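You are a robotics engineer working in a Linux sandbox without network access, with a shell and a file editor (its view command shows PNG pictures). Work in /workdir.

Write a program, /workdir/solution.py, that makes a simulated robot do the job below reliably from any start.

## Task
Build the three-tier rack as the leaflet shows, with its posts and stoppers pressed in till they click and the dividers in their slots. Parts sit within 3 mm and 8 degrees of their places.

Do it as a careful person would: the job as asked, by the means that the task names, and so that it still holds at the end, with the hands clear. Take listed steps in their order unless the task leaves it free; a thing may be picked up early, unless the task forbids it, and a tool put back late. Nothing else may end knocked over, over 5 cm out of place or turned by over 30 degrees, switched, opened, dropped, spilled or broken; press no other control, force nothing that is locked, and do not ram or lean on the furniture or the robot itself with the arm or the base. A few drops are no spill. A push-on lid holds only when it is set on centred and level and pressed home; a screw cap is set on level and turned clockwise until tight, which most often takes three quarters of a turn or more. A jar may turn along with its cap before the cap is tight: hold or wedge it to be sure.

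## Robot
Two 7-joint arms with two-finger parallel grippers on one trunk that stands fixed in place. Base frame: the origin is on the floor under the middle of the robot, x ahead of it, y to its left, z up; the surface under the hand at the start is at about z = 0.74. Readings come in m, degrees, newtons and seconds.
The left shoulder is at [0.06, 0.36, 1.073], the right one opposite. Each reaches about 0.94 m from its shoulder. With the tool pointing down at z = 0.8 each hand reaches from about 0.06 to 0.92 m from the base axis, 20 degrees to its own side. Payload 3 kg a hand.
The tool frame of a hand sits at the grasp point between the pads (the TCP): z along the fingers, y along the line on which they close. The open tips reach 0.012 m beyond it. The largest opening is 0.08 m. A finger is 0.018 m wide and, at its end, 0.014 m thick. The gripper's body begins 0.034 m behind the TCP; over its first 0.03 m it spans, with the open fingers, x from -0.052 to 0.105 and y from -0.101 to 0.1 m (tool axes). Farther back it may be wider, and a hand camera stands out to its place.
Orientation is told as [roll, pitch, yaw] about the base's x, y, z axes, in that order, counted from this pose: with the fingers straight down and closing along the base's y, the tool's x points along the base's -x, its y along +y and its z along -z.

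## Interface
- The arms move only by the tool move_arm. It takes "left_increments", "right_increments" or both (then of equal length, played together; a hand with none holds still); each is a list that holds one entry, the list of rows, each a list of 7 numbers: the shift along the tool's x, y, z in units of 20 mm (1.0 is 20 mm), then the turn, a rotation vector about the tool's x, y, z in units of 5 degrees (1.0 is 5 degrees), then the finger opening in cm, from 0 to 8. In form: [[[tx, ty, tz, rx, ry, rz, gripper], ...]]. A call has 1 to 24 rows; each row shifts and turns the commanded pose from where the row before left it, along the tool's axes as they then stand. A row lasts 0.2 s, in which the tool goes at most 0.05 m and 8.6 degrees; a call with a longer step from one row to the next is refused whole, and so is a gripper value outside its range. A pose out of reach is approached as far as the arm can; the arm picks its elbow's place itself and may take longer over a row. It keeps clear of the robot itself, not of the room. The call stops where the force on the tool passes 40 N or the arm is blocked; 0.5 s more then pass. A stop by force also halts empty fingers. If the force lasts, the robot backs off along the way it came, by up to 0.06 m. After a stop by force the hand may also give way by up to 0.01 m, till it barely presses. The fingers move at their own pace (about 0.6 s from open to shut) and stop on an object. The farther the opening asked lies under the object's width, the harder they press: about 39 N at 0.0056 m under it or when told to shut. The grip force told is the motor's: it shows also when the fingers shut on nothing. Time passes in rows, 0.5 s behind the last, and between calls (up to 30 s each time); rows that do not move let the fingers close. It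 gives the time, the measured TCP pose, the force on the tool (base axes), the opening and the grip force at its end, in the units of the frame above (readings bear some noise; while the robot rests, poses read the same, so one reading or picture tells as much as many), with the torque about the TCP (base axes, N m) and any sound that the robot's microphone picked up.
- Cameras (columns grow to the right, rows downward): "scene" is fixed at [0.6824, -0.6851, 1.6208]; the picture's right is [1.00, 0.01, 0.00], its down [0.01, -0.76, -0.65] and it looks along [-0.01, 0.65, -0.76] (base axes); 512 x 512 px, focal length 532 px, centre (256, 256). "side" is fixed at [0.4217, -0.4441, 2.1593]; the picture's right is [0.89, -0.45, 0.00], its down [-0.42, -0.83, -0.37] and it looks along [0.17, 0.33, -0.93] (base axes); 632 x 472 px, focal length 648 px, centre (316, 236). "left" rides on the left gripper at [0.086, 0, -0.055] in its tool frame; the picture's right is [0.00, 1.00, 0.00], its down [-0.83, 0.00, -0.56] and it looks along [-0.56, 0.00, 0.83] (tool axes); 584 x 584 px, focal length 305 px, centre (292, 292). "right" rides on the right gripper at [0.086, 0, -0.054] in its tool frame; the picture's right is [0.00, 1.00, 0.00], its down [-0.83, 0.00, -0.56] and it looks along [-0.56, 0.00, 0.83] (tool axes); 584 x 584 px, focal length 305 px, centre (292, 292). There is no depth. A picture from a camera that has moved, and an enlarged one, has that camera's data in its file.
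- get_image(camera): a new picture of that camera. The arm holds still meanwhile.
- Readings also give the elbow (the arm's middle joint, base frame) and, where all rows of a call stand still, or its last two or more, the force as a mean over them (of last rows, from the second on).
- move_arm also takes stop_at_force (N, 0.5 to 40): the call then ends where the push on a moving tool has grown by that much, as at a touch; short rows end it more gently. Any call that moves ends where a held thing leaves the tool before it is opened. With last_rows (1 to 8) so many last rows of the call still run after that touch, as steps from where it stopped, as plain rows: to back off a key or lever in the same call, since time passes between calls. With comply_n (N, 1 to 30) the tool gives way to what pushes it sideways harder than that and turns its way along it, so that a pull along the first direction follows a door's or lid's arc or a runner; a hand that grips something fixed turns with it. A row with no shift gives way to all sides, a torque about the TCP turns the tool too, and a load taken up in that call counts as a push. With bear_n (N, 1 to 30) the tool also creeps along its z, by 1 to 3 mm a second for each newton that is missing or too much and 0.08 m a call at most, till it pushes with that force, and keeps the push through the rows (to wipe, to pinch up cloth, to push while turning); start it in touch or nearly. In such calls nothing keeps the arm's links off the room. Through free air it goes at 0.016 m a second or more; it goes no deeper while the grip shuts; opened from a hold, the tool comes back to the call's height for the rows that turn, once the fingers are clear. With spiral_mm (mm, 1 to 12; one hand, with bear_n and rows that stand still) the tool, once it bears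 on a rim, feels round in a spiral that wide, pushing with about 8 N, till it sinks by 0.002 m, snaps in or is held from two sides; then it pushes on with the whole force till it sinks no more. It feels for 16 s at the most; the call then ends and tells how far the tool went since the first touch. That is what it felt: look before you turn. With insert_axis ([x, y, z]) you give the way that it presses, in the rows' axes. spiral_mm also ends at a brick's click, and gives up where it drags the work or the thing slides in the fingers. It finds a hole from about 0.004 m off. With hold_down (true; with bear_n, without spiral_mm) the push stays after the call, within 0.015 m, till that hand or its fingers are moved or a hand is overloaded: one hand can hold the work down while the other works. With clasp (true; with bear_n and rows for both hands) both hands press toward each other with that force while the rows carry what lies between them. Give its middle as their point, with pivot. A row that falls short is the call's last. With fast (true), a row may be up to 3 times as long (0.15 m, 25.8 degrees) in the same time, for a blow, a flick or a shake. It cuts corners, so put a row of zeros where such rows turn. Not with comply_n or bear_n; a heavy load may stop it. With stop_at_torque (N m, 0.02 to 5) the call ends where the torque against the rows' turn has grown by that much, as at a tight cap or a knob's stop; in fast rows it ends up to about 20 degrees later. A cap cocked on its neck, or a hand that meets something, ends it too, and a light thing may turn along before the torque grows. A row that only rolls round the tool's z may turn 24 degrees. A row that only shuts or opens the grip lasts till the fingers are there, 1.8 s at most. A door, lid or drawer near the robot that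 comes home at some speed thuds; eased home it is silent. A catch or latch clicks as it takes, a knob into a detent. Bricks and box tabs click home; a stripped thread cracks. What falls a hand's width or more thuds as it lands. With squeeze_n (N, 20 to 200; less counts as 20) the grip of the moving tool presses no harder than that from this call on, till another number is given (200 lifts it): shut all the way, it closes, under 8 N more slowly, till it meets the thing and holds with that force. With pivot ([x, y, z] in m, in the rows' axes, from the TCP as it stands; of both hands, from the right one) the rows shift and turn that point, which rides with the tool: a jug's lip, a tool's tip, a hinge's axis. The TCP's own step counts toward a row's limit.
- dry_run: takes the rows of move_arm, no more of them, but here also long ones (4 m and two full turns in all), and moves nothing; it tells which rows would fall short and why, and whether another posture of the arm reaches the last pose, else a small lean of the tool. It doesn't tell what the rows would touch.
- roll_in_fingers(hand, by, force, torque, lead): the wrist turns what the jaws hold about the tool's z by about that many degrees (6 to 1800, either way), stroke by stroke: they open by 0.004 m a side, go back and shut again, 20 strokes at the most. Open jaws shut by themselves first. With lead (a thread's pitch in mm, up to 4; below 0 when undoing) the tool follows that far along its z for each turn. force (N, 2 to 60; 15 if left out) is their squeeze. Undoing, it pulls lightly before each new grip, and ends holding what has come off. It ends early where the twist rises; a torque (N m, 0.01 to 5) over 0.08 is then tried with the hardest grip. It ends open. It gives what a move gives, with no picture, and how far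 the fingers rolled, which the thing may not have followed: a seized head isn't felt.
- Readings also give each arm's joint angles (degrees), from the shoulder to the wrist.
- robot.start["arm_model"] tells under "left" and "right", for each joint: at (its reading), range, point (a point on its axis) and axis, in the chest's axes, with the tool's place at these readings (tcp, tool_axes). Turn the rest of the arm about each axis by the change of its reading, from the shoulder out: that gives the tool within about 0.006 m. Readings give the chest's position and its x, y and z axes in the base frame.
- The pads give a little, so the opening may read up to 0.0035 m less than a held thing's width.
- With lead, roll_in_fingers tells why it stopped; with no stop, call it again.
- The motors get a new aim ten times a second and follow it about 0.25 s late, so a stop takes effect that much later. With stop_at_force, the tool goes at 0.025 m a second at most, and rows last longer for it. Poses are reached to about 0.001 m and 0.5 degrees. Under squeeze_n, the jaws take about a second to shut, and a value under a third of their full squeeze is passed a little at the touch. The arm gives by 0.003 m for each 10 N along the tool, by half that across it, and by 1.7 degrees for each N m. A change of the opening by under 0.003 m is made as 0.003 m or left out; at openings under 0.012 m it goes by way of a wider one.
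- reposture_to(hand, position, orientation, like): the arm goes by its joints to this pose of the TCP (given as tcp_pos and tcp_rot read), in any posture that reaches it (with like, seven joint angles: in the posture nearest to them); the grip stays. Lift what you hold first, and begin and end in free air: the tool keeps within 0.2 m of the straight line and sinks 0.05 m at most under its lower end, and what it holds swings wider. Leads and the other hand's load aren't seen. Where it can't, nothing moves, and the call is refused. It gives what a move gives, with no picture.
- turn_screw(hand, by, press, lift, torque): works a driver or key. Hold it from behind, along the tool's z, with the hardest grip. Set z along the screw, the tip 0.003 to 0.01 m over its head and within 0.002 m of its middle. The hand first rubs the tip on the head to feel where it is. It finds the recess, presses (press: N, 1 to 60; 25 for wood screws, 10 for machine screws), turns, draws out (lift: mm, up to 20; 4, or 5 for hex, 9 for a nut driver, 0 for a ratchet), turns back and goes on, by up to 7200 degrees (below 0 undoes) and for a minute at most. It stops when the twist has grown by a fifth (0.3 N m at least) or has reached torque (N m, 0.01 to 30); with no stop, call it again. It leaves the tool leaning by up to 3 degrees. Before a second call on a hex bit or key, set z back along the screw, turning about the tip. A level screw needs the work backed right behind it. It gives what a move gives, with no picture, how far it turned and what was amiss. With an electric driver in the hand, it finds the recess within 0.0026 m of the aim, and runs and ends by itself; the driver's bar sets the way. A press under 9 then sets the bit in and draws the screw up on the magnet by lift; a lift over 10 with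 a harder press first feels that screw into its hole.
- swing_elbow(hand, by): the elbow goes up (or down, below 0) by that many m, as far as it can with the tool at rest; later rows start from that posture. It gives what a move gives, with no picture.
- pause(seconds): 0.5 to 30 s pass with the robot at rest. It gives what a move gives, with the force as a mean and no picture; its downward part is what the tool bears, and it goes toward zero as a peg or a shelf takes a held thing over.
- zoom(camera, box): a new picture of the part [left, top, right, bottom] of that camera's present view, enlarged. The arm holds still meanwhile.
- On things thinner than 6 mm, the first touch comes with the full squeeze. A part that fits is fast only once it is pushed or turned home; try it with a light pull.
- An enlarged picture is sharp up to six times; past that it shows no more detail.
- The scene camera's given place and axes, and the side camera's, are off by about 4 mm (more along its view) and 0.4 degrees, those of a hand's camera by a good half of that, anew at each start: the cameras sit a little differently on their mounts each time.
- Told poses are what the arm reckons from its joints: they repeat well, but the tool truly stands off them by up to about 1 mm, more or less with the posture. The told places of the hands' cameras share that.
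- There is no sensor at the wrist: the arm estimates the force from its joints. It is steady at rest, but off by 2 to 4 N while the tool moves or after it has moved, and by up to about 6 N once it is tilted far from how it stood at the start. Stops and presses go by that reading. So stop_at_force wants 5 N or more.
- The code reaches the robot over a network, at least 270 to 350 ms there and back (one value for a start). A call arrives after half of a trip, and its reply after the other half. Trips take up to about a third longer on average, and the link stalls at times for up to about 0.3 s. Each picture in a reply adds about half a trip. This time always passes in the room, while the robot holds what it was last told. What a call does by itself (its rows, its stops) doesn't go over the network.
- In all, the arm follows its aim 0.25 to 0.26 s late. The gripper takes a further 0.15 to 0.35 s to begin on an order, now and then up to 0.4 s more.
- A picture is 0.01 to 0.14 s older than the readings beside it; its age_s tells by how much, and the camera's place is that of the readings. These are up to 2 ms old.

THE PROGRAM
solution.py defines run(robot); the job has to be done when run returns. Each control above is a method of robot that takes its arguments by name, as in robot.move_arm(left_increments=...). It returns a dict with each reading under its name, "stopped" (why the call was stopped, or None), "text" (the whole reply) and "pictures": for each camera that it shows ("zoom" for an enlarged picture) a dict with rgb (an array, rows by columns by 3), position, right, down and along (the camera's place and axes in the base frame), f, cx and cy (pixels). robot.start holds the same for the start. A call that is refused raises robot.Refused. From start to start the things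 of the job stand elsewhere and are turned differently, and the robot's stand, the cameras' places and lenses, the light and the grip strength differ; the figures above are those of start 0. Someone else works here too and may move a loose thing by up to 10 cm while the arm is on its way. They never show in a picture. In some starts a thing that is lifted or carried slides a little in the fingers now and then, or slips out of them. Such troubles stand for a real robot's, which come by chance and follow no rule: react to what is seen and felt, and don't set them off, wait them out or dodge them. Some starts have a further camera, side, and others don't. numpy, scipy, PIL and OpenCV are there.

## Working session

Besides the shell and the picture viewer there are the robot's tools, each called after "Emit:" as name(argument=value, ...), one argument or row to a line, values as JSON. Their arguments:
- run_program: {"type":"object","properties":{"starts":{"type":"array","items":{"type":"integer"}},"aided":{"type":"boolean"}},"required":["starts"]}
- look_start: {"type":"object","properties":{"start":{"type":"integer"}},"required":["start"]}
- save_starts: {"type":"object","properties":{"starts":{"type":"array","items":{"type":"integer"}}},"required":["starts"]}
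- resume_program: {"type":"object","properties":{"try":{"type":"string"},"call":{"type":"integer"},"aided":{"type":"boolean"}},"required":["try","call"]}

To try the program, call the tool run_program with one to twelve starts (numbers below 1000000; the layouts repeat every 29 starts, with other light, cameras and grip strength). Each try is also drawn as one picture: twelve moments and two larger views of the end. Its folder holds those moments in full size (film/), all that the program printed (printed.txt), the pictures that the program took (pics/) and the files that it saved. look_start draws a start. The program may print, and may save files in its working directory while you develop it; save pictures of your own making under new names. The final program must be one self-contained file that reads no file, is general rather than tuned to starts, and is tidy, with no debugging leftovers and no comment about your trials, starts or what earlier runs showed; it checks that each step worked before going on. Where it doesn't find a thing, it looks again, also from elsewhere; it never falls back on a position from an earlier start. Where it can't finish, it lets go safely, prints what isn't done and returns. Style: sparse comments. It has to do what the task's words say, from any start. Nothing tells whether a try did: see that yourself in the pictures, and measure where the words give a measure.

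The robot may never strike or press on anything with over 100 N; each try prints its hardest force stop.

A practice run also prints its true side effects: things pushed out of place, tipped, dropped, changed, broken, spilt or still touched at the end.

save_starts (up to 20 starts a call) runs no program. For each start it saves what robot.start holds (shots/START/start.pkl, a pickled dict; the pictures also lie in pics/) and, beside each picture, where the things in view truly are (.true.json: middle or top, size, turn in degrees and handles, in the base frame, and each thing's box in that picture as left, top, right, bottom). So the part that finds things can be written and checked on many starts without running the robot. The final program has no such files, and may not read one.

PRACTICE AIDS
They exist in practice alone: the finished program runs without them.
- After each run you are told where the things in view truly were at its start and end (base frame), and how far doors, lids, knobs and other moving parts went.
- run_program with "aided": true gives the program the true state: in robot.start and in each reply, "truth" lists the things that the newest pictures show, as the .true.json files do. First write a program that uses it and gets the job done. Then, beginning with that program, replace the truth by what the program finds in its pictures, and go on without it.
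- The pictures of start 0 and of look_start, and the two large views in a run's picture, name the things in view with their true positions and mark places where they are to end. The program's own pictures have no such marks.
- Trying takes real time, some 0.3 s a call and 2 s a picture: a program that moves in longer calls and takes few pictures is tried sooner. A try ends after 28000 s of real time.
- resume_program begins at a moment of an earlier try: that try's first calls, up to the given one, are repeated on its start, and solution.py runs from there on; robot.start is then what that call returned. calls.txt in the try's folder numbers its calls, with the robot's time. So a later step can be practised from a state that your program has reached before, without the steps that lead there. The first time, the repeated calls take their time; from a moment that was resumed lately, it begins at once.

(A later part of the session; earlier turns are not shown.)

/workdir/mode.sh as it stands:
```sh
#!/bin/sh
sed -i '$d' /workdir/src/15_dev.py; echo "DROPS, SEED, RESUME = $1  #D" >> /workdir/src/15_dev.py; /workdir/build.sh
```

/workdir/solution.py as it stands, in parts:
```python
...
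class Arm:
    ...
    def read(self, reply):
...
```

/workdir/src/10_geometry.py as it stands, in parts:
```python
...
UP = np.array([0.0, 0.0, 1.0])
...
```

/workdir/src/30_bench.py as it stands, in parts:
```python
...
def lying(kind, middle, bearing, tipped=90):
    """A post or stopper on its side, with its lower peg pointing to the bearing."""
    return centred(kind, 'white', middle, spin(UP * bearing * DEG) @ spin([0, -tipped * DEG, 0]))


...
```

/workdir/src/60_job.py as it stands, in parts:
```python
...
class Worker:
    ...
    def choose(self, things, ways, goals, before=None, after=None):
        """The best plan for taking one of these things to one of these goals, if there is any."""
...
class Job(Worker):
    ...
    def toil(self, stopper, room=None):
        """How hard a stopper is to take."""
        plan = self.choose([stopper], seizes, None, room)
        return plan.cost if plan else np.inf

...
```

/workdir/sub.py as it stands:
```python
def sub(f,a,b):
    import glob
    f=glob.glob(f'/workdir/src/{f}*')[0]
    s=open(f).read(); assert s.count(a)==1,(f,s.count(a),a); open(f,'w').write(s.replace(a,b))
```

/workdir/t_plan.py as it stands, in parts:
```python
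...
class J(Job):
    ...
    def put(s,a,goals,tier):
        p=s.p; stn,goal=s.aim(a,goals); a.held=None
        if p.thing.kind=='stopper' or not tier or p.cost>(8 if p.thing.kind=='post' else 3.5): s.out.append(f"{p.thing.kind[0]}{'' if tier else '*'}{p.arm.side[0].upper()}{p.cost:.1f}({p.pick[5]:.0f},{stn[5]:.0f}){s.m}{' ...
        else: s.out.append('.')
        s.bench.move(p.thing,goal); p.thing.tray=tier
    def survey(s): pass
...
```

```bash
cd /workdir && sed -n 1,380p src/60_job.py
```

```text
PEGS = [flat(x, y, TRAY_HEIGHT - PEG) for x, y in SOCKETS]
SEATS = {'divider': [flat(x, 0, 0.004, 90) for x in SLOTS], 'post': PEGS, 'stopper': PEGS, 'tray': [flat(0, 0, TIER)]}
STEPS = [('divider', 'lavender'), ('post', 'lavender'), ('tray', 'lavender'), ('post', 'pink'), ('tray', 'pink'),
         ('divider', 'teal'), ('stopper', 'teal')]
DEPTH = {'divider': 0.036, 'post': PEG, 'stopper': PEG, 'tray': 0.012}
WIDTH = {'divider': (0.002, 0.007), 'post': (0.014, 0.021), 'stopper': (0.014, 0.046), 'tray': (0.0012, 0.008)}
VIEWS = [(0, -15), (90, 0), (170, 25)]
PECKS = MM * np.array([(0, 0), (0, 1), (0, -1), (0, 0), (1.5, 0), (-1.5, 0),
                       (0, 0), (3.5, 0), (-3.5, 0), (0, 2), (0, -2)])


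class GiveUp(Exception):
    """The job cannot be finished."""


class Worker:
    """Moves the arms about the bench, and takes, sets down and fits single parts."""

    def __init__(self, robot):
        self.arms = self.left, self.right = Arm(robot, 'left'), Arm(robot, 'right')
        self.left.other, self.right.other = self.right, self.left
        self.bench = Bench()

    def room(self, without=None):
        gone = [part for thing in (without, self.left.held, self.right.held) if thing
                for part in self.bench.stack(thing)]
        return Room(self.bench, [thing for thing in self.bench.things if thing not in gone])

    @staticmethod
    def way(arm, goal, room):
        """The stances up and across to above the goal, and those down to it."""
        level = arm.held is not None and arm.held.kind == 'tray'
        legs = room.route(arm, arm.stance, goal, hand_cloud(arm.opening, arm.held, arm.hold), level)
        parts = [legs[:-1], legs[-1:]] if len(legs) > 1 and legs[-1][0, 2] > goal[2] + 0.04 else [legs]
        return [sweep(part, 0.03 if arm.held else 0.045) for part in parts]

    @staticmethod
    def fly(arm, way):
        arm.glide(way[0])
        arm.raise_elbow(0.1 if arm.miss(arm.parked) < 0.02 and not arm.held else 0.008)
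        for path in way[1:]:
            arm.go(np.vstack([arm.stance, path[1:]]))

    def park(self, arm):
        arm.untangle()
        if arm.miss(arm.parked) > 0.02:
            self.fly(arm, self.way(arm, arm.parked, self.room()))

    def travel(self, arm, goal):
        arm.untangle()
        way = self.way(arm, goal, self.room())
        if arm.gap(np.vstack(way)) < 0.02:
            self.park(arm.other)
        self.fly(arm, way)
        if arm.miss(goal) > 0.01:
            raise Trouble(f'the {arm.side} arm falls short')

    def look(self, arm, point, turn, pitch, distance=0.27):
        room, cloud = self.room(), hand_cloud(0.08)
        stance = arm.aimed(point, -arm.sign * turn, pitch, distance, 22)
        stance[2] = max(stance[2], 0.94)
        for _ in range(100):
            stretch, roll, bend = (value[0] for value in arm.posture(stance)[:3])
            if not 0.38 < stretch < 0.685:
                stance[:2] += 0.005 * np.sign(0.5 - stretch) * unit(stance[:2] - arm.shoulder[:2])
            elif bend < 14 or roll > 100:
                stance[5] *= 0.9
            elif (room.sunk(room.wide, apply(frames(stance)[0], cloud)) > -LIFT
                  or room.sunk(room.broad, arm.forearm(stance)[0]) > -0.08):
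                stance[2] += 0.01
        arm.opening = 0.08
        self.travel(arm, stance)
        return arm.shot()

    def look_round(self, x, y):
        arm = min((arm for arm in self.arms if not arm.held), key=lambda arm: abs(y - arm.shoulder[1]))
        height = max(self.room().top[cell_of(np.array([x, y]))], BOARD)
        return [self.look(arm, (x, y, height), *view) for view in VIEWS]

    def survey(self):
        if RESUME and self.bench.things: return  #D
        bench = self.bench = Bench()
        shots = []
        for x, y in ((0.56, 0.23), (0.66, 0.34), (0.5, 0.14)):
            for arm in self.arms:
                self.travel(arm, np.array([x, arm.sign * y - 0.03, 1.1, 0, 0, 0]))
                shots.append(arm.shot())
            bench.find_trays(shots, 0.15)
            if not bench.missing('tray'):
                break
        else:
            raise Trouble('a tray is not to be seen')
        trays = sorted(bench.things, key=lambda tray: -tray.middle[1])
        for arm, tray in ((self.left, trays[0]), (self.right, trays[2])):
            shots += [self.look(arm, tray.middle - (0.04, 0, 0), *view) for view in VIEWS]
        shots.append(self.look(self.right, trays[1].middle, 170, 25, 0.33))
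        drifts = {shot: spread(0.5, 0.04) for shot in shots}
        fit(shots, bench.scene, [resting(thing) for thing in bench.things], (8, 4, 2), drifts, spread(2.5, 0.25))
        bench.find_standing(shots)
        bench.find_kit()
        if bench.kit is None:
            raise Trouble('the posts and dividers are not to be seen')
        fit(shots, bench.scene, [resting(thing) for thing in bench.things], (4, 2), drifts, spread(2.5, 0.25))
        bench.find_leaflet(shots)
        bench.find_table(shots)
        bench.find_stoppers(shots)
        note_bench(bench)  #D
        self.search(bench.doubts)

    def search(self, spots):
        """Looks round these spots, and then over the whole table, till every part is found."""
        bench, shots, visited = self.bench, [], []
        spots = list(spots) + [apply(bench.kit.pose, (x, y, 0))[:2] for x in (0.06, 0.24) for y in (0.25, -0.25)]
        most = len(spots) + 4
        while spots and len(visited) < most and any(bench.missing(kind) for kind in COUNTS):
            spot = spots.pop(0)
            if all(np.linalg.norm(np.subtract(spot, other)) > 0.06 for other in visited):
                note('search', np.array(spot), {kind: bench.missing(kind) for kind in COUNTS})  #D
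                visited.append(spot)
                shots += self.look_round(*spot)
                dump(f'search{_LOG["pic"]:03d}_{len(visited)}', self, shots[-3:])  #D
                known = list(bench.things)  #D
                bench.find_missing(shots, spot)
                note_picture('search', shots[-3:], [t for t in bench.things if t not in known], bench.scene)  #D
                for t in bench.things: note('   found', t, t.middle, 'lean', round(lean(t.pose))) if t not in known else None  #D
                spots = bench.doubts[:len(visited) % 2] + spots

    def hunt(self, kind):
        """Looks farther afield if a part of this kind is still missing."""
        for xs, ys in (((-0.02, 0.26), (0, 0.45, -0.45)), ((0.04, 0.17), (0.16, -0.16, 0.36, -0.36))):
            if self.bench.missing(kind):
                self.search([apply(self.bench.kit.pose, (x, y, 0))[:2] for y in ys for x in xs])
        if self.bench.missing(kind):
            raise GiveUp(f'a {kind} is not to be found')

    def review(self):
        """Checks from above that the loose things are where they were, and looks for those that are not."""
        bench = self.bench
        shots = [self.look(self.left if y > 0 else self.right, apply(bench.kit.pose, (0.1, y, 0)), *view, 0.33)
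                 for y in (0.25, -0.25, -0.01) for view in VIEWS[:2]]
        note_picture('review', shots[::2], bench.things, bench.scene)  #D
        gone = [thing for thing in bench.loose(*COUNTS) if not bench.confirm(shots, thing)]
        for thing in gone:
            if bench.load(thing):
                self.find_rack()
            else:
                bench.things.remove(thing)
        self.search([thing.middle[:2] for thing in gone])

    def find_rack(self):
        self.bench.find_rack(self.look_round(*self.bench.top_tier().middle[:2]))

    def lose(self, thing):
        for part in self.bench.stack(thing):
            self.bench.things.remove(part)
        self.search([thing.middle[:2]])

    def confirm(self, arm, thing):
        shot = arm.shot()
        there = self.bench.confirm([shot], thing)
        note_picture(f'at_{thing.kind}', [shot], [thing], self.bench.scene)  #D
        if not there:
            if self.bench.load(thing):
                self.find_rack()
            else:
                self.lose(thing)
            raise Trouble(f'the {thing} is not where it was')

    def choose(self, things, ways, goals, before=None, after=None):
        """The best plan for taking one of these things to one of these goals, if there is any."""
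        before, best = before or self.room(), None
        for thing in things:
            later = after or (self.room(thing) if thing.kind == 'tray' else before)
            for arm in self.arms:
                extra = 0.0
                if thing.kind == 'post' and thing.upright:
                    # Posts beside the rack go first. The right arm reaches only the nearest, so they are kept for it.
                    extra = (4 * ramp(self.bench.from_rack(thing), 0.05, 0.08) + (arm is self.right)
                             + 20 * max(arm.sign * (other.middle - thing.middle)[1] for other in things))
                limit = best.cost if best else np.inf
                best = planned(arm, thing, ways, goals, before, later, None, limit, extra) or best
        return best

    def grasp(self, plan):
        arm, thing = plan.arm, plan.thing
        note(f'pick {thing} at', thing.middle, arm.side, f'cost {plan.cost:.2f}', st(plan.pick))  #D
        above = 0.06 if thing.kind == 'tray' else 0.045
        for _ in range(3):
            arm.opening = 0.05 if thing.upright and thing.kind not in RADIUS else 0.08
            self.travel(arm, self.hover(arm, plan.pick, above))
            self.confirm(arm, thing)
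            plan = planned(arm, thing, plan.ways, plan.goals, self.room(), self.room(thing), plan.pick)
            if plan is None:
                raise Trouble(f'the {thing} does not lie as it seemed')
            if arm.miss(self.hover(arm, plan.pick, above)) < 0.015:
                break
        note('   grip', st(plan.pick), f'{plan.opening:.3f} cost {plan.cost:.2f}')  #D
        thing.failed.append(plan.pick)
        arm.opening = plan.opening
        self.travel(arm, raised(arm.stance, -0.003))
        self.travel(arm, raised(plan.pick, above - 0.003))
        arm.settle(raised(plan.pick, above - 0.012))
        if arm.line(plan.pick, 0.005, stop_at_force=10) and arm.miss(plan.pick) > 4 * MM:
            raise Trouble(f'the fingers met something on the way to the {thing}')
        edgewise = thing.kind == 'divider' and not thing.upright
        if edgewise:
            arm.lower(0.003, 6, 0.001)
            arm.ease()
        arm.grip(0.0)
        narrowest, widest = (0.033, 0.0415) if edgewise else WIDTH[thing.kind]
        if not narrowest < arm.width < widest:
            raise Trouble(f'the fingers missed the {thing}')
        thing.failed.clear()
        arm.origin = thing.pose
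        aside = apply(inverse(arm.tool), plan.pick[:3]) * (1, 0, 1)
        if thing.kind in RADIUS and arm.width < 0.024:
            thing.pose = squared(thing, plan.pick[3])
        self.bench.move(thing, arm.tool @ pose(aside) @ inverse(frames(plan.pick)[0]) @ thing.pose)
        arm.take(thing, plan.opening)

    def pick(self, plan):
        self.grasp(plan)
        plan.arm.lift(0.03, 0.008)
        return plan.arm

    def hover(self, arm, pick, height):
        """The stance above a grip at which the fingers can stand open."""
        room = self.room()
        tips = apply(frames(pick)[0], finger_cloud(arm.opening))
        return raised(pick, max(height, room.sunk(room.snug, tips) + 0.005))

    def watch(self, arm, point):
        """Brings the free hand to where its camera sees the other hand's work from the side."""
        helper, room = arm.other, self.room()
        helper.opening = 0.08
        stances = [helper.aimed(point, yaw, slope - 56, distance) for yaw in range(0, 360, 15)
                   for slope in (20, 30, 40) for distance in (0.26, 0.32, 0.4)]
        stances = np.vstack([helper.stance, helper.unwound(np.array(stances))])
        cameras = frames(stances) @ helper.mount
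        sight = point - cameras[:, :3, 3]
        distance = np.linalg.norm(sight, axis=1)
        costs = (0.5 * helper.strain(stances) + 4 * distance + 4 * (1 - np.abs(unit(sight) @ arm.tool[:3, 1]))
                 + np.minimum(np.abs(stances - helper.stance) @ LIKENESS / 6, 0.5)
                 + 5 * arm.hides(point + 0.012 * np.vstack([np.eye(3), -np.eye(3)]), cameras[:, :3, 3]))
        if self.bench.leaflet and arm.held.colour == 'white':
            # A white part shows badly against the leaflet.
            back = inverse(self.bench.leaflet.pose)
            costs += 0.7 * np.isfinite(LEAFLET.entry(apply(back, point), unit(sight) @ back[:3, :3].T))
        costs[(unit(sight) * cameras[:, :3, 2]).sum(1) < 0.95] = np.inf
        for k in np.argsort(costs)[:np.isfinite(costs).sum()]:
            if (helper.gap(stances[k]) > 0.03 and room.in_sight(cameras[k, :3, 3], point)
                    and room.sunk(room.wide, apply(frames(stances[k])[0], hand_cloud(0.08))) < -LIFT
                    and room.sunk(room.broad, helper.forearm(stances[k])[0]) < -0.08):
                way = self.way(helper, stances[k], room)
                if helper.gap(np.vstack(way)) > 0.01:
                    note(f'   watch {k} cost {costs[k]:.2f}', st(stances[k]))  #D
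                    if k:
                        self.fly(helper, way)
                    return True
        note('   no watch')  #D
        return False

    def inspect(self, arm, tier, point, watched):
        """Measures how the held part lies in the fingers, and where the tier stands."""
        thing, bench = arm.held, self.bench
        shots = [arm.shot()]
        if watched:
            shots.append(arm.other.shot(point, 0.16 if thing.kind in RADIUS else 0.3))
        play = spread((4, 0.2, 4), (0.1, 8, 0.1)) if thing.kind == 'divider' else spread((4, 0.6, 4), (1.5, 8, 1.5))
        former, results = tier.pose, []
        dump(f'insp{_LOG["pic"] + 1:03d}', self, shots)  #D
        for tipped in (0, -22, 22) if thing.kind in RADIUS else (0,):
            thing.pose = arm.tool @ pose(turn=spin([0, tipped * DEG, 0])) @ arm.hold
            for shot in shots:
                shot.drift = np.eye(4)
            groups = [Loose([thing], arm.tool, play), Loose(bench.stack(tier), former, spread((4, 4, 0), (0, 0, 2)))]
            drifts = {shot: spread(1.5, 0.2) for shot in shots}
            quality = fit(shots, bench.scene, groups, (10, 6, 3, 2, 2), drifts, faint=True)
            note('   inspect', [(str(t), q[0], round(q[1], 2)) for t, q in quality.items()][:2], 'held', twist(inverse(arm.tool) @ thing.pose @ inverse(arm.hold)), 'tier', twist(inverse(former) @ tier.pose), 'drift', *[twist(sh.drift) for sh in shots])  #D
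            if not tipped: note_picture(f'insp_{thing.kind}', shots, list(quality), bench.scene, True)  #D
            results.append((quality[thing][1], thing.pose, quality[tier][1], tier.pose))
            bench.move(tier, former)
            if quality[thing][1] > 0.7:
                break
        share, thing.pose, tier_share, frame = max(results, key=lambda result: result[0])
        if tier_share < 0.35:
            self.find_rack()
            raise Trouble(f'the {tier} is not where it was')
        if share < 0.25:
            raise Trouble(f'the {thing} does not lie in the fingers as expected')
        bench.move(tier, frame)
        arm.take(thing, arm.clearance)

    def aim(self, arm, goals):
        _, stance, goal = setting(arm, arm.hold, arm.clearance, goals, self.room(), arm.stance[3], slack=SLACK)
        if goal is None:
            raise Trouble(f'the {arm.held} cannot be set down as it is held')
        note('   aim', st(stance), round(_, 1))  #D
        return stance, goal

    def lay(self, arm, goals):
        """Sets the held part down on the table."""
        thing = arm.held
        stance, goal = self.aim(arm, goals)
        self.travel(arm, raised(stance, 0.025))
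        arm.settle(raised(stance, 0.018))
        arm.line(raised(stance, -0.003), 0.003, stop_at_force=7)
        arm.ease()
        arm.release(arm.clearance)
        self.bench.move(thing, goal)
        thing.laid = True
        arm.lift(0.035)
        self.travel(arm, raised(stance, 0.05))
        arm.opening = 0.08
        self.travel(arm, raised(stance, 0.06))
        self.confirm(arm, thing)

    def draw_in(self, arm):
        """Carries a part low to behind the holders, from where it would not roll off the table."""
        room, cloud, best = self.room(), hand_cloud(arm.opening, arm.held, arm.hold), (np.inf, None)
        for x, y, kept in itertools.product((0.13, 0.17), np.arange(-0.34, 0.35, 0.04), (0, 1)):
            stance = np.append(apply(self.bench.kit.pose, (x, y, 0))[:2], arm.stance[2:] * (1, 1, 1, kept))
            stance[2] += max(room.sunk(room.wide, carried(stance, cloud)[0]) + LIFT, 0)
            cost = arm.strain(stance, 0.1)[0] + 10 * np.linalg.norm((stance - arm.stance)[:3])
            if cost < best[0] and np.vstack(self.way(arm, stance, room))[:, 2].max() < BOARD + 0.11:
                best = cost, stance
        note('   draw in', round(float(best[0]), 1), best[1] is not None and st(best[1]))  #D
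        if best[1] is not None:
            self.travel(arm, best[1])

    def drag(self, arm, thing, press, shift):
        """Slides a part along under the shut fingers."""
        arm.opening = 0.0
        self.travel(arm, raised(press, 0.03))
        arm.settle(raised(press, 0.012))
        arm.line(raised(press, -0.012), 0.002, stop_at_force=7)
        start = raised(arm.stance, -2.5 * MM)
        arm.follow(np.vstack([arm.stance, paced([start, start + np.pad(shift, (0, 3))], 0.005)]), stop_at_force=20)
        self.bench.move(thing, pose((arm.stance - start)[:3] * (1, 1, 0)) @ thing.pose)
        arm.lift(0.04)
        self.lose(thing)

    def pass_over(self, giver, goals):
        """The other hand takes a divider by its faces from the hand that holds it by its edges."""
        taker, thing = giver.other, giver.held
        meeting = handover(giver, goals, self.room())
        if meeting is None:
            raise Trouble('the divider cannot be passed to the other hand')
        mine, its, hold = meeting
        self.park(taker)
        self.travel(giver, mine)
        taker.opening = 0.05
        self.fly(taker, self.way(taker, backed(its, 0.16), self.room()))
        taker.settle(backed(its, 0.05))
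        thing.pose = giver.tool @ inverse(frames(mine)[0]) @ frames(its)[0] @ hold
        shots = [taker.shot(), giver.shot()]
        group = Loose([thing], giver.tool, spread((4, 1, 3), (3, 6, 2)))
        before = thing.pose  #D
        share = fit(shots, self.bench.scene, [group], (8, 4, 2), {shot: spread(1, 0.2) for shot in shots})[thing][1]
        note('   pass', round(share, 2), twist(inverse(before) @ thing.pose))  #D
        note_picture('pass', shots, [thing], self.bench.scene)  #D
        giver.take(thing, 0.056)
        its = stance_of(thing.pose @ inverse(hold), its[3])
        taker.opening = 0.02
        try:
            taker.settle(backed(its, 0.03))
            if share < 0.3 or taker.line(its, 0.005, stop_at_force=10) and taker.miss(its) > 4 * MM:
                raise Trouble('the other hand does not get to the divider')
            giver.held = None
            taker.grip(0.0)
            if WIDTH['divider'][0] < taker.width < WIDTH['divider'][1]:
                taker.take(thing, 0.02)
                taker.origin = giver.origin
                giver.release(0.056)
            else:
                taker.release(0.02)
                giver.held = thing
                raise Trouble('the other hand missed the divider')
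```

```bash
cd /workdir && cat > e1.py <<'EOF'
from sub import sub
sub('60', """range(-20, 340, 90)):
            ghost = [lying(kind, spot, bearing)]
            onward = self.choose(ghost, grips, sockets, later, later)
            cost = min(onward.cost, 7) if onward else 8 if self.choose(ghost, seizes, None, later) else np.inf
""", """range(-20, 340, 30)):
            ghost = lying(kind, spot, bearing)
            onward = self.choose([ghost], grips, sockets, later, later)
            cost = min(onward.cost, 7) if onward else 8 + self.toil(ghost, later)
""")
sub('60', """                goals += [(lying(kind, spot + rise * UP, bearing + turn, tipped).pose, cost + extra + abs(turn) / 60)
                          for rise, tipped, extra in manners for turn in (-30, 0, 30)]
""", """                goals += [(lying(kind, spot + rise * UP, bearing, tipped).pose, cost + extra)
                          for rise, tipped, extra in manners]
""")
sub('60', "for _, c in goals[1::3])[:8]", "for _, c in goals[::len(manners)])[:8]")
EOF
python3 e1.py && sed -i 's/s.bench.move(p.thing,goal); p.thing.tray=tier/s.bench.move(p.thing,goal); p.thing.tray=tier; p.thing.laid=True/' t_plan.py && (timeout 560 python3 t_plan.py 3 8 2 > /tmp/p1.txt 2>&1 & timeout 560 python3 t_plan.py 15 24 7 23 > /tmp/p2.txt 2>&1; wait; cat /tmp/p1.txt /tmp/p2.txt)
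```

```text
3 98s . . . . . . . . . . . . . . s*L7.5(0,-2)[49,90,3]>[120,350,14] sL1.9(38,-62) s*R7.6(38,39)[112,0,9]>[145,-165,12] sR2.1(45,-45) s*L11.6(-30,-30)[77,30,6]>[120,350,12] sL2.4(30,-60) s*L10.7(-30,-29)[68,75,6]>[120,190,12] sR2.2(30,-60)
8 43s s*L8.0(12,12)[31,90,4]>[120,185,12] s*L6.2(-12,-13)[54,0,4]>[170,220,12] s*R8.0(0,0)[71,90,3]>[-5,-60,28] t*R0.2(-12,-12) . . . . . . . . . . . . . . sR2.1(-22,68) sL2.1(45,-45) sL2.2(-22,68) sL3.8(-30,60)
2 55s s*L8.6(22,22)[43,90,7]>[225,240,12] s*R6.3(22,1)[64,0,5]>[120,-125,12] s*L8.7(0,2)[70,15,3]>[120,180,12] t*L1.3(-12,-12) . . . . . . . . . . . . . . sL2.5(-30,60) sL2.7(45,-45) sR3.4(-30,60) s*L9.2(-22,-22)[146,90,9]>[180,280,12] sL2.3(30,-60)
15 78s s*R17.1(22,22)[25,45,9]>[-5,60,28] s*R10.3(-22,-21)[37,90,9]>[-5,-60,28] . . . . . . . . . . . . . . sR1.8(45,-45) sL1.9(45,-45) s*R6.5(12,10)[31,90,4]>[150,-290,12] sR1.9(30,-60) s*R11.2(-12,-13)[61,75,4]>[150,-290,12] sR3.3(30,-60)
24 57s s*L7.2(-12,-12)[2,90,4]>[210,210,12] s*L6.8(12,12)[132,0,4]>[120,150,12] . . . . . . . . . . . . . . sL2.2(-22,68) sL3.1(45,-45) sL3.6(-30,60) s*R10.2(-12,-12)[71,30,7]>[210,-285,12] sR2.2(30,-60)
7 78s s*R8.4(0,0)[76,15,3]>[-5,-50,28] . . . . . . . . . . . . . . sL1.7(45,-45) s*L6.0(0,13)[40,0,5]>[120,290,12] sL2.3(30,-60) s*L5.3(0,1)[28,90,3]>[120,290,12] sL2.1(-22,68) s*R8.1(12,12)[88,30,4]>[150,-290,12] sR2.1(30,-60)
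23 42s s*R7.4(22,21)[4,0,5]>[-5,60,28] s*R6.8(0,-0)[108,0,3]>[-5,-60,28] . . . . . . . . . . . . . . sR1.7(45,-45) sR2.1(38,-52) sL4.2(0,90) s*L8.4(-12,-11)[71,15,4]>[120,290,12] sL2.3(30,-60)
```

```bash
cd /workdir && (nohup python3 t_plan.py 0 1 4 5 6 9 10 11 12 13 14 > /tmp/p1.txt 2>&1 &) ; (nohup python3 t_plan.py 16 17 18 19 20 21 22 25 26 27 28 > /tmp/p2.txt 2>&1 &) ; sleep 570; cat /tmp/p1.txt /tmp/p2.txt
```

```text
0 74s s*L9.7(0,-1)[3,75,3]>[180,165,12] . . . . . . . . . . . . . . sL2.2(45,-45) s*R10.7(-22,-22)[68,30,6]>[20,-215,25] sR1.9(45,-45) s*L10.3(30,26)[58,75,6]>[120,290,12] sL2.3(22,-68) s*R13.0(38,35)[9,75,6]>[-15,-265,25] sR2.2(30,-60)
1 64s s*R8.3(-12,-13)[55,0,4]>[-5,0,28] t*R0.6(-12,-12) . . . . . . . . . . . . . . sL1.9(45,-45) s*R6.8(-12,-12)[120,0,4]>[-15,-265,25] sR1.7(38,-52) s*R8.1(30,29)[53,90,5]>[140,-170,12] sR3.2(22,-68) s*L10.0(0,1)[30,15,3]>[120,305,12] sL3.7(12,-78)
4 74s t*R6.0(0,-0) s*L10.7(-30,-30)[16,90,5]>[-5,-60,28] s*R6.5(0,1)[78,0,3]>[140,-265,12] t*R0.1(0,0) . . . . . . . . . . . . . . sR1.7(45,-45) sR2.2(-22,68) s*L6.8(12,12)[16,90,4]>[120,290,12] sL2.4(22,-68) s*R6.7(-12,-12)[85,15,4]>[205,-285,12] sR2.1(22,-68)
5 57s s*L9.5(-12,-12)[38,30,4]>[-5,-60,28] s*R9.3(22,23)[73,90,9]>[-5,60,28] s*R6.4(12,12)[124,0,4]>[170,-140,12] . . . . . . . . . . . . . . sR1.7(45,-45) sL1.8(45,-45) sR3.5(45,-45) s*L8.2(38,37)[104,90,6]>[120,350,12] sL2.2(30,-60)
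6 50s s*R8.0(12,12)[4,90,4]>[-5,60,28] s*L14.4(22,23)[70,30,7]>[-5,-5,28] s*L9.3(0,2)[123,15,2]>[155,140,12] t*R0.2(-12,-12) . . . . . . . . . . . . . . sR1.9(38,-52) sL2.2(38,-52) sL3.5(45,-45) s*R9.7(-22,-22)[70,15,5]>[150,-290,12] sR2.1(30,-60)
9 77s s*R8.1(0,-1)[110,90,3]>[-5,-55,28] . . . . . . . . . . . . . . sL1.8(45,-45) s*L6.7(0,-0)[14,90,3]>[120,205,12] sL2.1(-30,60) s*L5.3(0,0)[76,0,3]>[120,290,12] sL2.1(30,-60) s*L9.5(0,-3)[22,90,3]>[-5,230,28] sR2.6(30,-60)
10 42s s*R11.5(22,19)[5,90,10]>[145,-225,12] s*R5.1(0,-1)[6,0,3]>[170,-180,12] s*R5.8(12,13)[80,0,4]>[215,-225,12] s*R8.7(0,-0)[88,90,3]>[-5,-50,28] t*R0.1(-0,-0) . . . . . . . . . . . . . . sR2.0(-22,68) sR2.4(-30,60) sL2.5(-22,68) sR2.6(38,-52)
11 78s s*R11.1(0,-0)[32,90,3]>[-5,5,28] . . . . . . . . . . . . . . sL1.7(45,-45) s*L6.9(-12,-12)[83,0,4]>[120,290,12] sL2.6(-22,68) s*R8.3(30,30)[23,90,5]>[150,-290,12] sR2.9(-12,78) s*R11.5(12,13)[103,15,4]>[150,-290,12] sR4.2(22,-68)
16 49s s*R11.1(22,22)[3,0,9]>[210,-155,12] s*L14.0(22,22)[12,15,9]>[-5,5,28] . . . . . . . . . . . . . . sL1.8(45,-45) sL2.8(30,-61) sR2.9(-30,60) s*R7.0(-12,-12)[54,15,4]>[210,-285,12] sR2.3(30,-60)
17 63s s*R13.5(30,30)[22,15,5]>[210,-230,12] s*L14.3(22,23)[25,90,5]>[120,275,16] . . . . . . . . . . . . . . sL2.1(-22,68) sR2.3(22,-68) s*R5.1(-22,-22)[131,0,5]>[150,-230,12] sR2.0(-22,68) s*L7.8(22,22)[27,90,5]>[180,285,12] sL2.6(-12,78)
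18 75s s*R8.7(0,-1)[109,0,3]>[-5,-5,28] t*R1.0(0,-0) . . . . . . . . . . . . . . sL2.5(-30,60) s*R7.7(0,4)[23,90,3]>[150,-290,14] sR1.6(30,-51) s*R9.3(22,20)[16,15,10]>[150,-290,12] sR2.2(30,-60) s*L13.4(-22,-24)[57,45,9]>[120,290,12] sL2.4(30,-60)
19 49s s*L11.1(0,1)[4,75,3]>[-5,50,28] . . . . . . . . . . . . . . sR1.6(45,-45) sL2.8(0,90) sL4.2(0,-91) s*R10.2(30,30)[113,90,5]>[20,-215,25] sL2.8(30,-60)
20 65s s*L8.0(0,-1)[43,90,3]>[120,335,12] . . . . . . . . . . . . . dR3.9(30,30) sR0.6(-12,-12) sL1.7(38,-52) s*L7.2(30,30)[40,0,8]>[120,350,12] sL2.4(30,-60) s*L12.2(-22,-21)[105,0,5]>[-15,-265,25] sR2.7(30,-60)
21 50s s*R9.6(12,12)[77,15,4]>[-5,-5,28] s*R10.1(-12,-2)[80,30,5]>[145,-220,12] t*R2.6(0,-0) . . . . . . . . . . . . . . sR2.3(-22,68) sL2.8(-38,52) sL3.0(38,-52) s*L12.2(-12,-12)[78,90,4]>[10,270,28] sR3.5(45,-45)
22 53s s*R10.7(22,39)[379,0,5]>[150,-170,12] s*R15.9(30,31)[410,45,6]>[150,-230,12] . . . . . . . . . . . . . . sR0.4(0,0) sR1.9(-30,60) sR2.7(30,-60) s*R7.5(12,25)[34,15,4]>[150,-290,12] sR2.3(22,-68)
25 69s . . . . . . . . . . . . . . sL2.8(38,-53) s*R6.6(0,-1)[8,90,3]>[150,-350,12] sR1.6(45,-45) s*L7.8(-22,-22)[70,0,7]>[180,290,12] sL2.2(30,-60) s*R13.0(-12,-10)[124,60,5]>[150,-290,12] sR2.6(30,-60)
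26 46s t*R0.5(12,12) . . . . . . . . . . . . . . sL1.8(-22,-22) sR2.3(-30,-30) s*R5.8(-12,-12)[32,15,4]>[210,-285,12] sR1.9(38,-52) s*L7.0(38,39)[107,15,6]>[120,350,12] sL1.6(45,-45)
```

```bash
cd /workdir && sleep 150; tail -n 3 /tmp/p1.txt; tail -n 2 /tmp/p2.txt; ./mode.sh "{}, 0, ''"; cp -r src bak/src_c; python3 -c "import ast;ast.parse(open('solution.py').read())"; df -h /workdir | tail -1
```

```text
12 79s . . . . . . . . . . . . . . sR2.1(30,-60) s*R6.4(0,1)[18,90,3]>[150,-290,14] sR2.5(-22,78) s*L7.2(22,22)[27,90,8]>[120,290,12] sL2.0(30,-60) s*R9.5(-22,-22)[73,90,9]>[145,-290,12] sR2.5(30,-60)
13 40s s*R9.5(0,-1)[129,15,3]>[-5,-55,28] t*R0.1(0,0) . . . . . . . . . . . . . . sR1.4(30,-46) sR2.4(-22,68) sL2.6(-22,68) s*R7.4(0,0)[50,0,3]>[150,-290,12] sR2.0(30,-60)
14 45s s*R6.2(12,12)[7,15,4]>[180,-130,12] . . . . . . . . . . . . . . sR2.1(-30,60) sR2.9(22,-68) sR3.5(-12,73) s*L11.3(-12,-12)[74,45,4]>[120,290,12] sL2.3(30,-60)
27 64s s*R9.4(0,6)[11,15,2]>[-5,-55,28] s*L9.1(22,22)[80,0,5]>[-5,60,28] t*L1.3(0,0) . . . . . . . . . . . . . . sL2.4(-30,60) sR2.5(-30,60) s*R6.7(0,0)[20,0,3]>[150,-290,12] sR2.1(30,-60) s*L9.5(12,12)[18,90,4]>[120,290,12] sL2.3(30,-60)
28 57s s*L8.9(30,30)[30,90,5]>[-5,50,28] s*R9.0(0,0)[125,0,3]>[-5,-50,28] t*L1.4(-12,-12) . . pL8.0(-45,-45) . . . . . . . . . . dR4.9(30,30) sR2.4(-38,52) sR2.7(45,-45) s*R7.9(0,1)[9,0,3]>[150,-290,12] sR2.8(30,-60) s*L10.3(12,10)[19,30,4]>[120,290,12] sL2.7(30,-60)
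2349 solution.py
/dev/vda        252G  9.6G   72G  12% /
```

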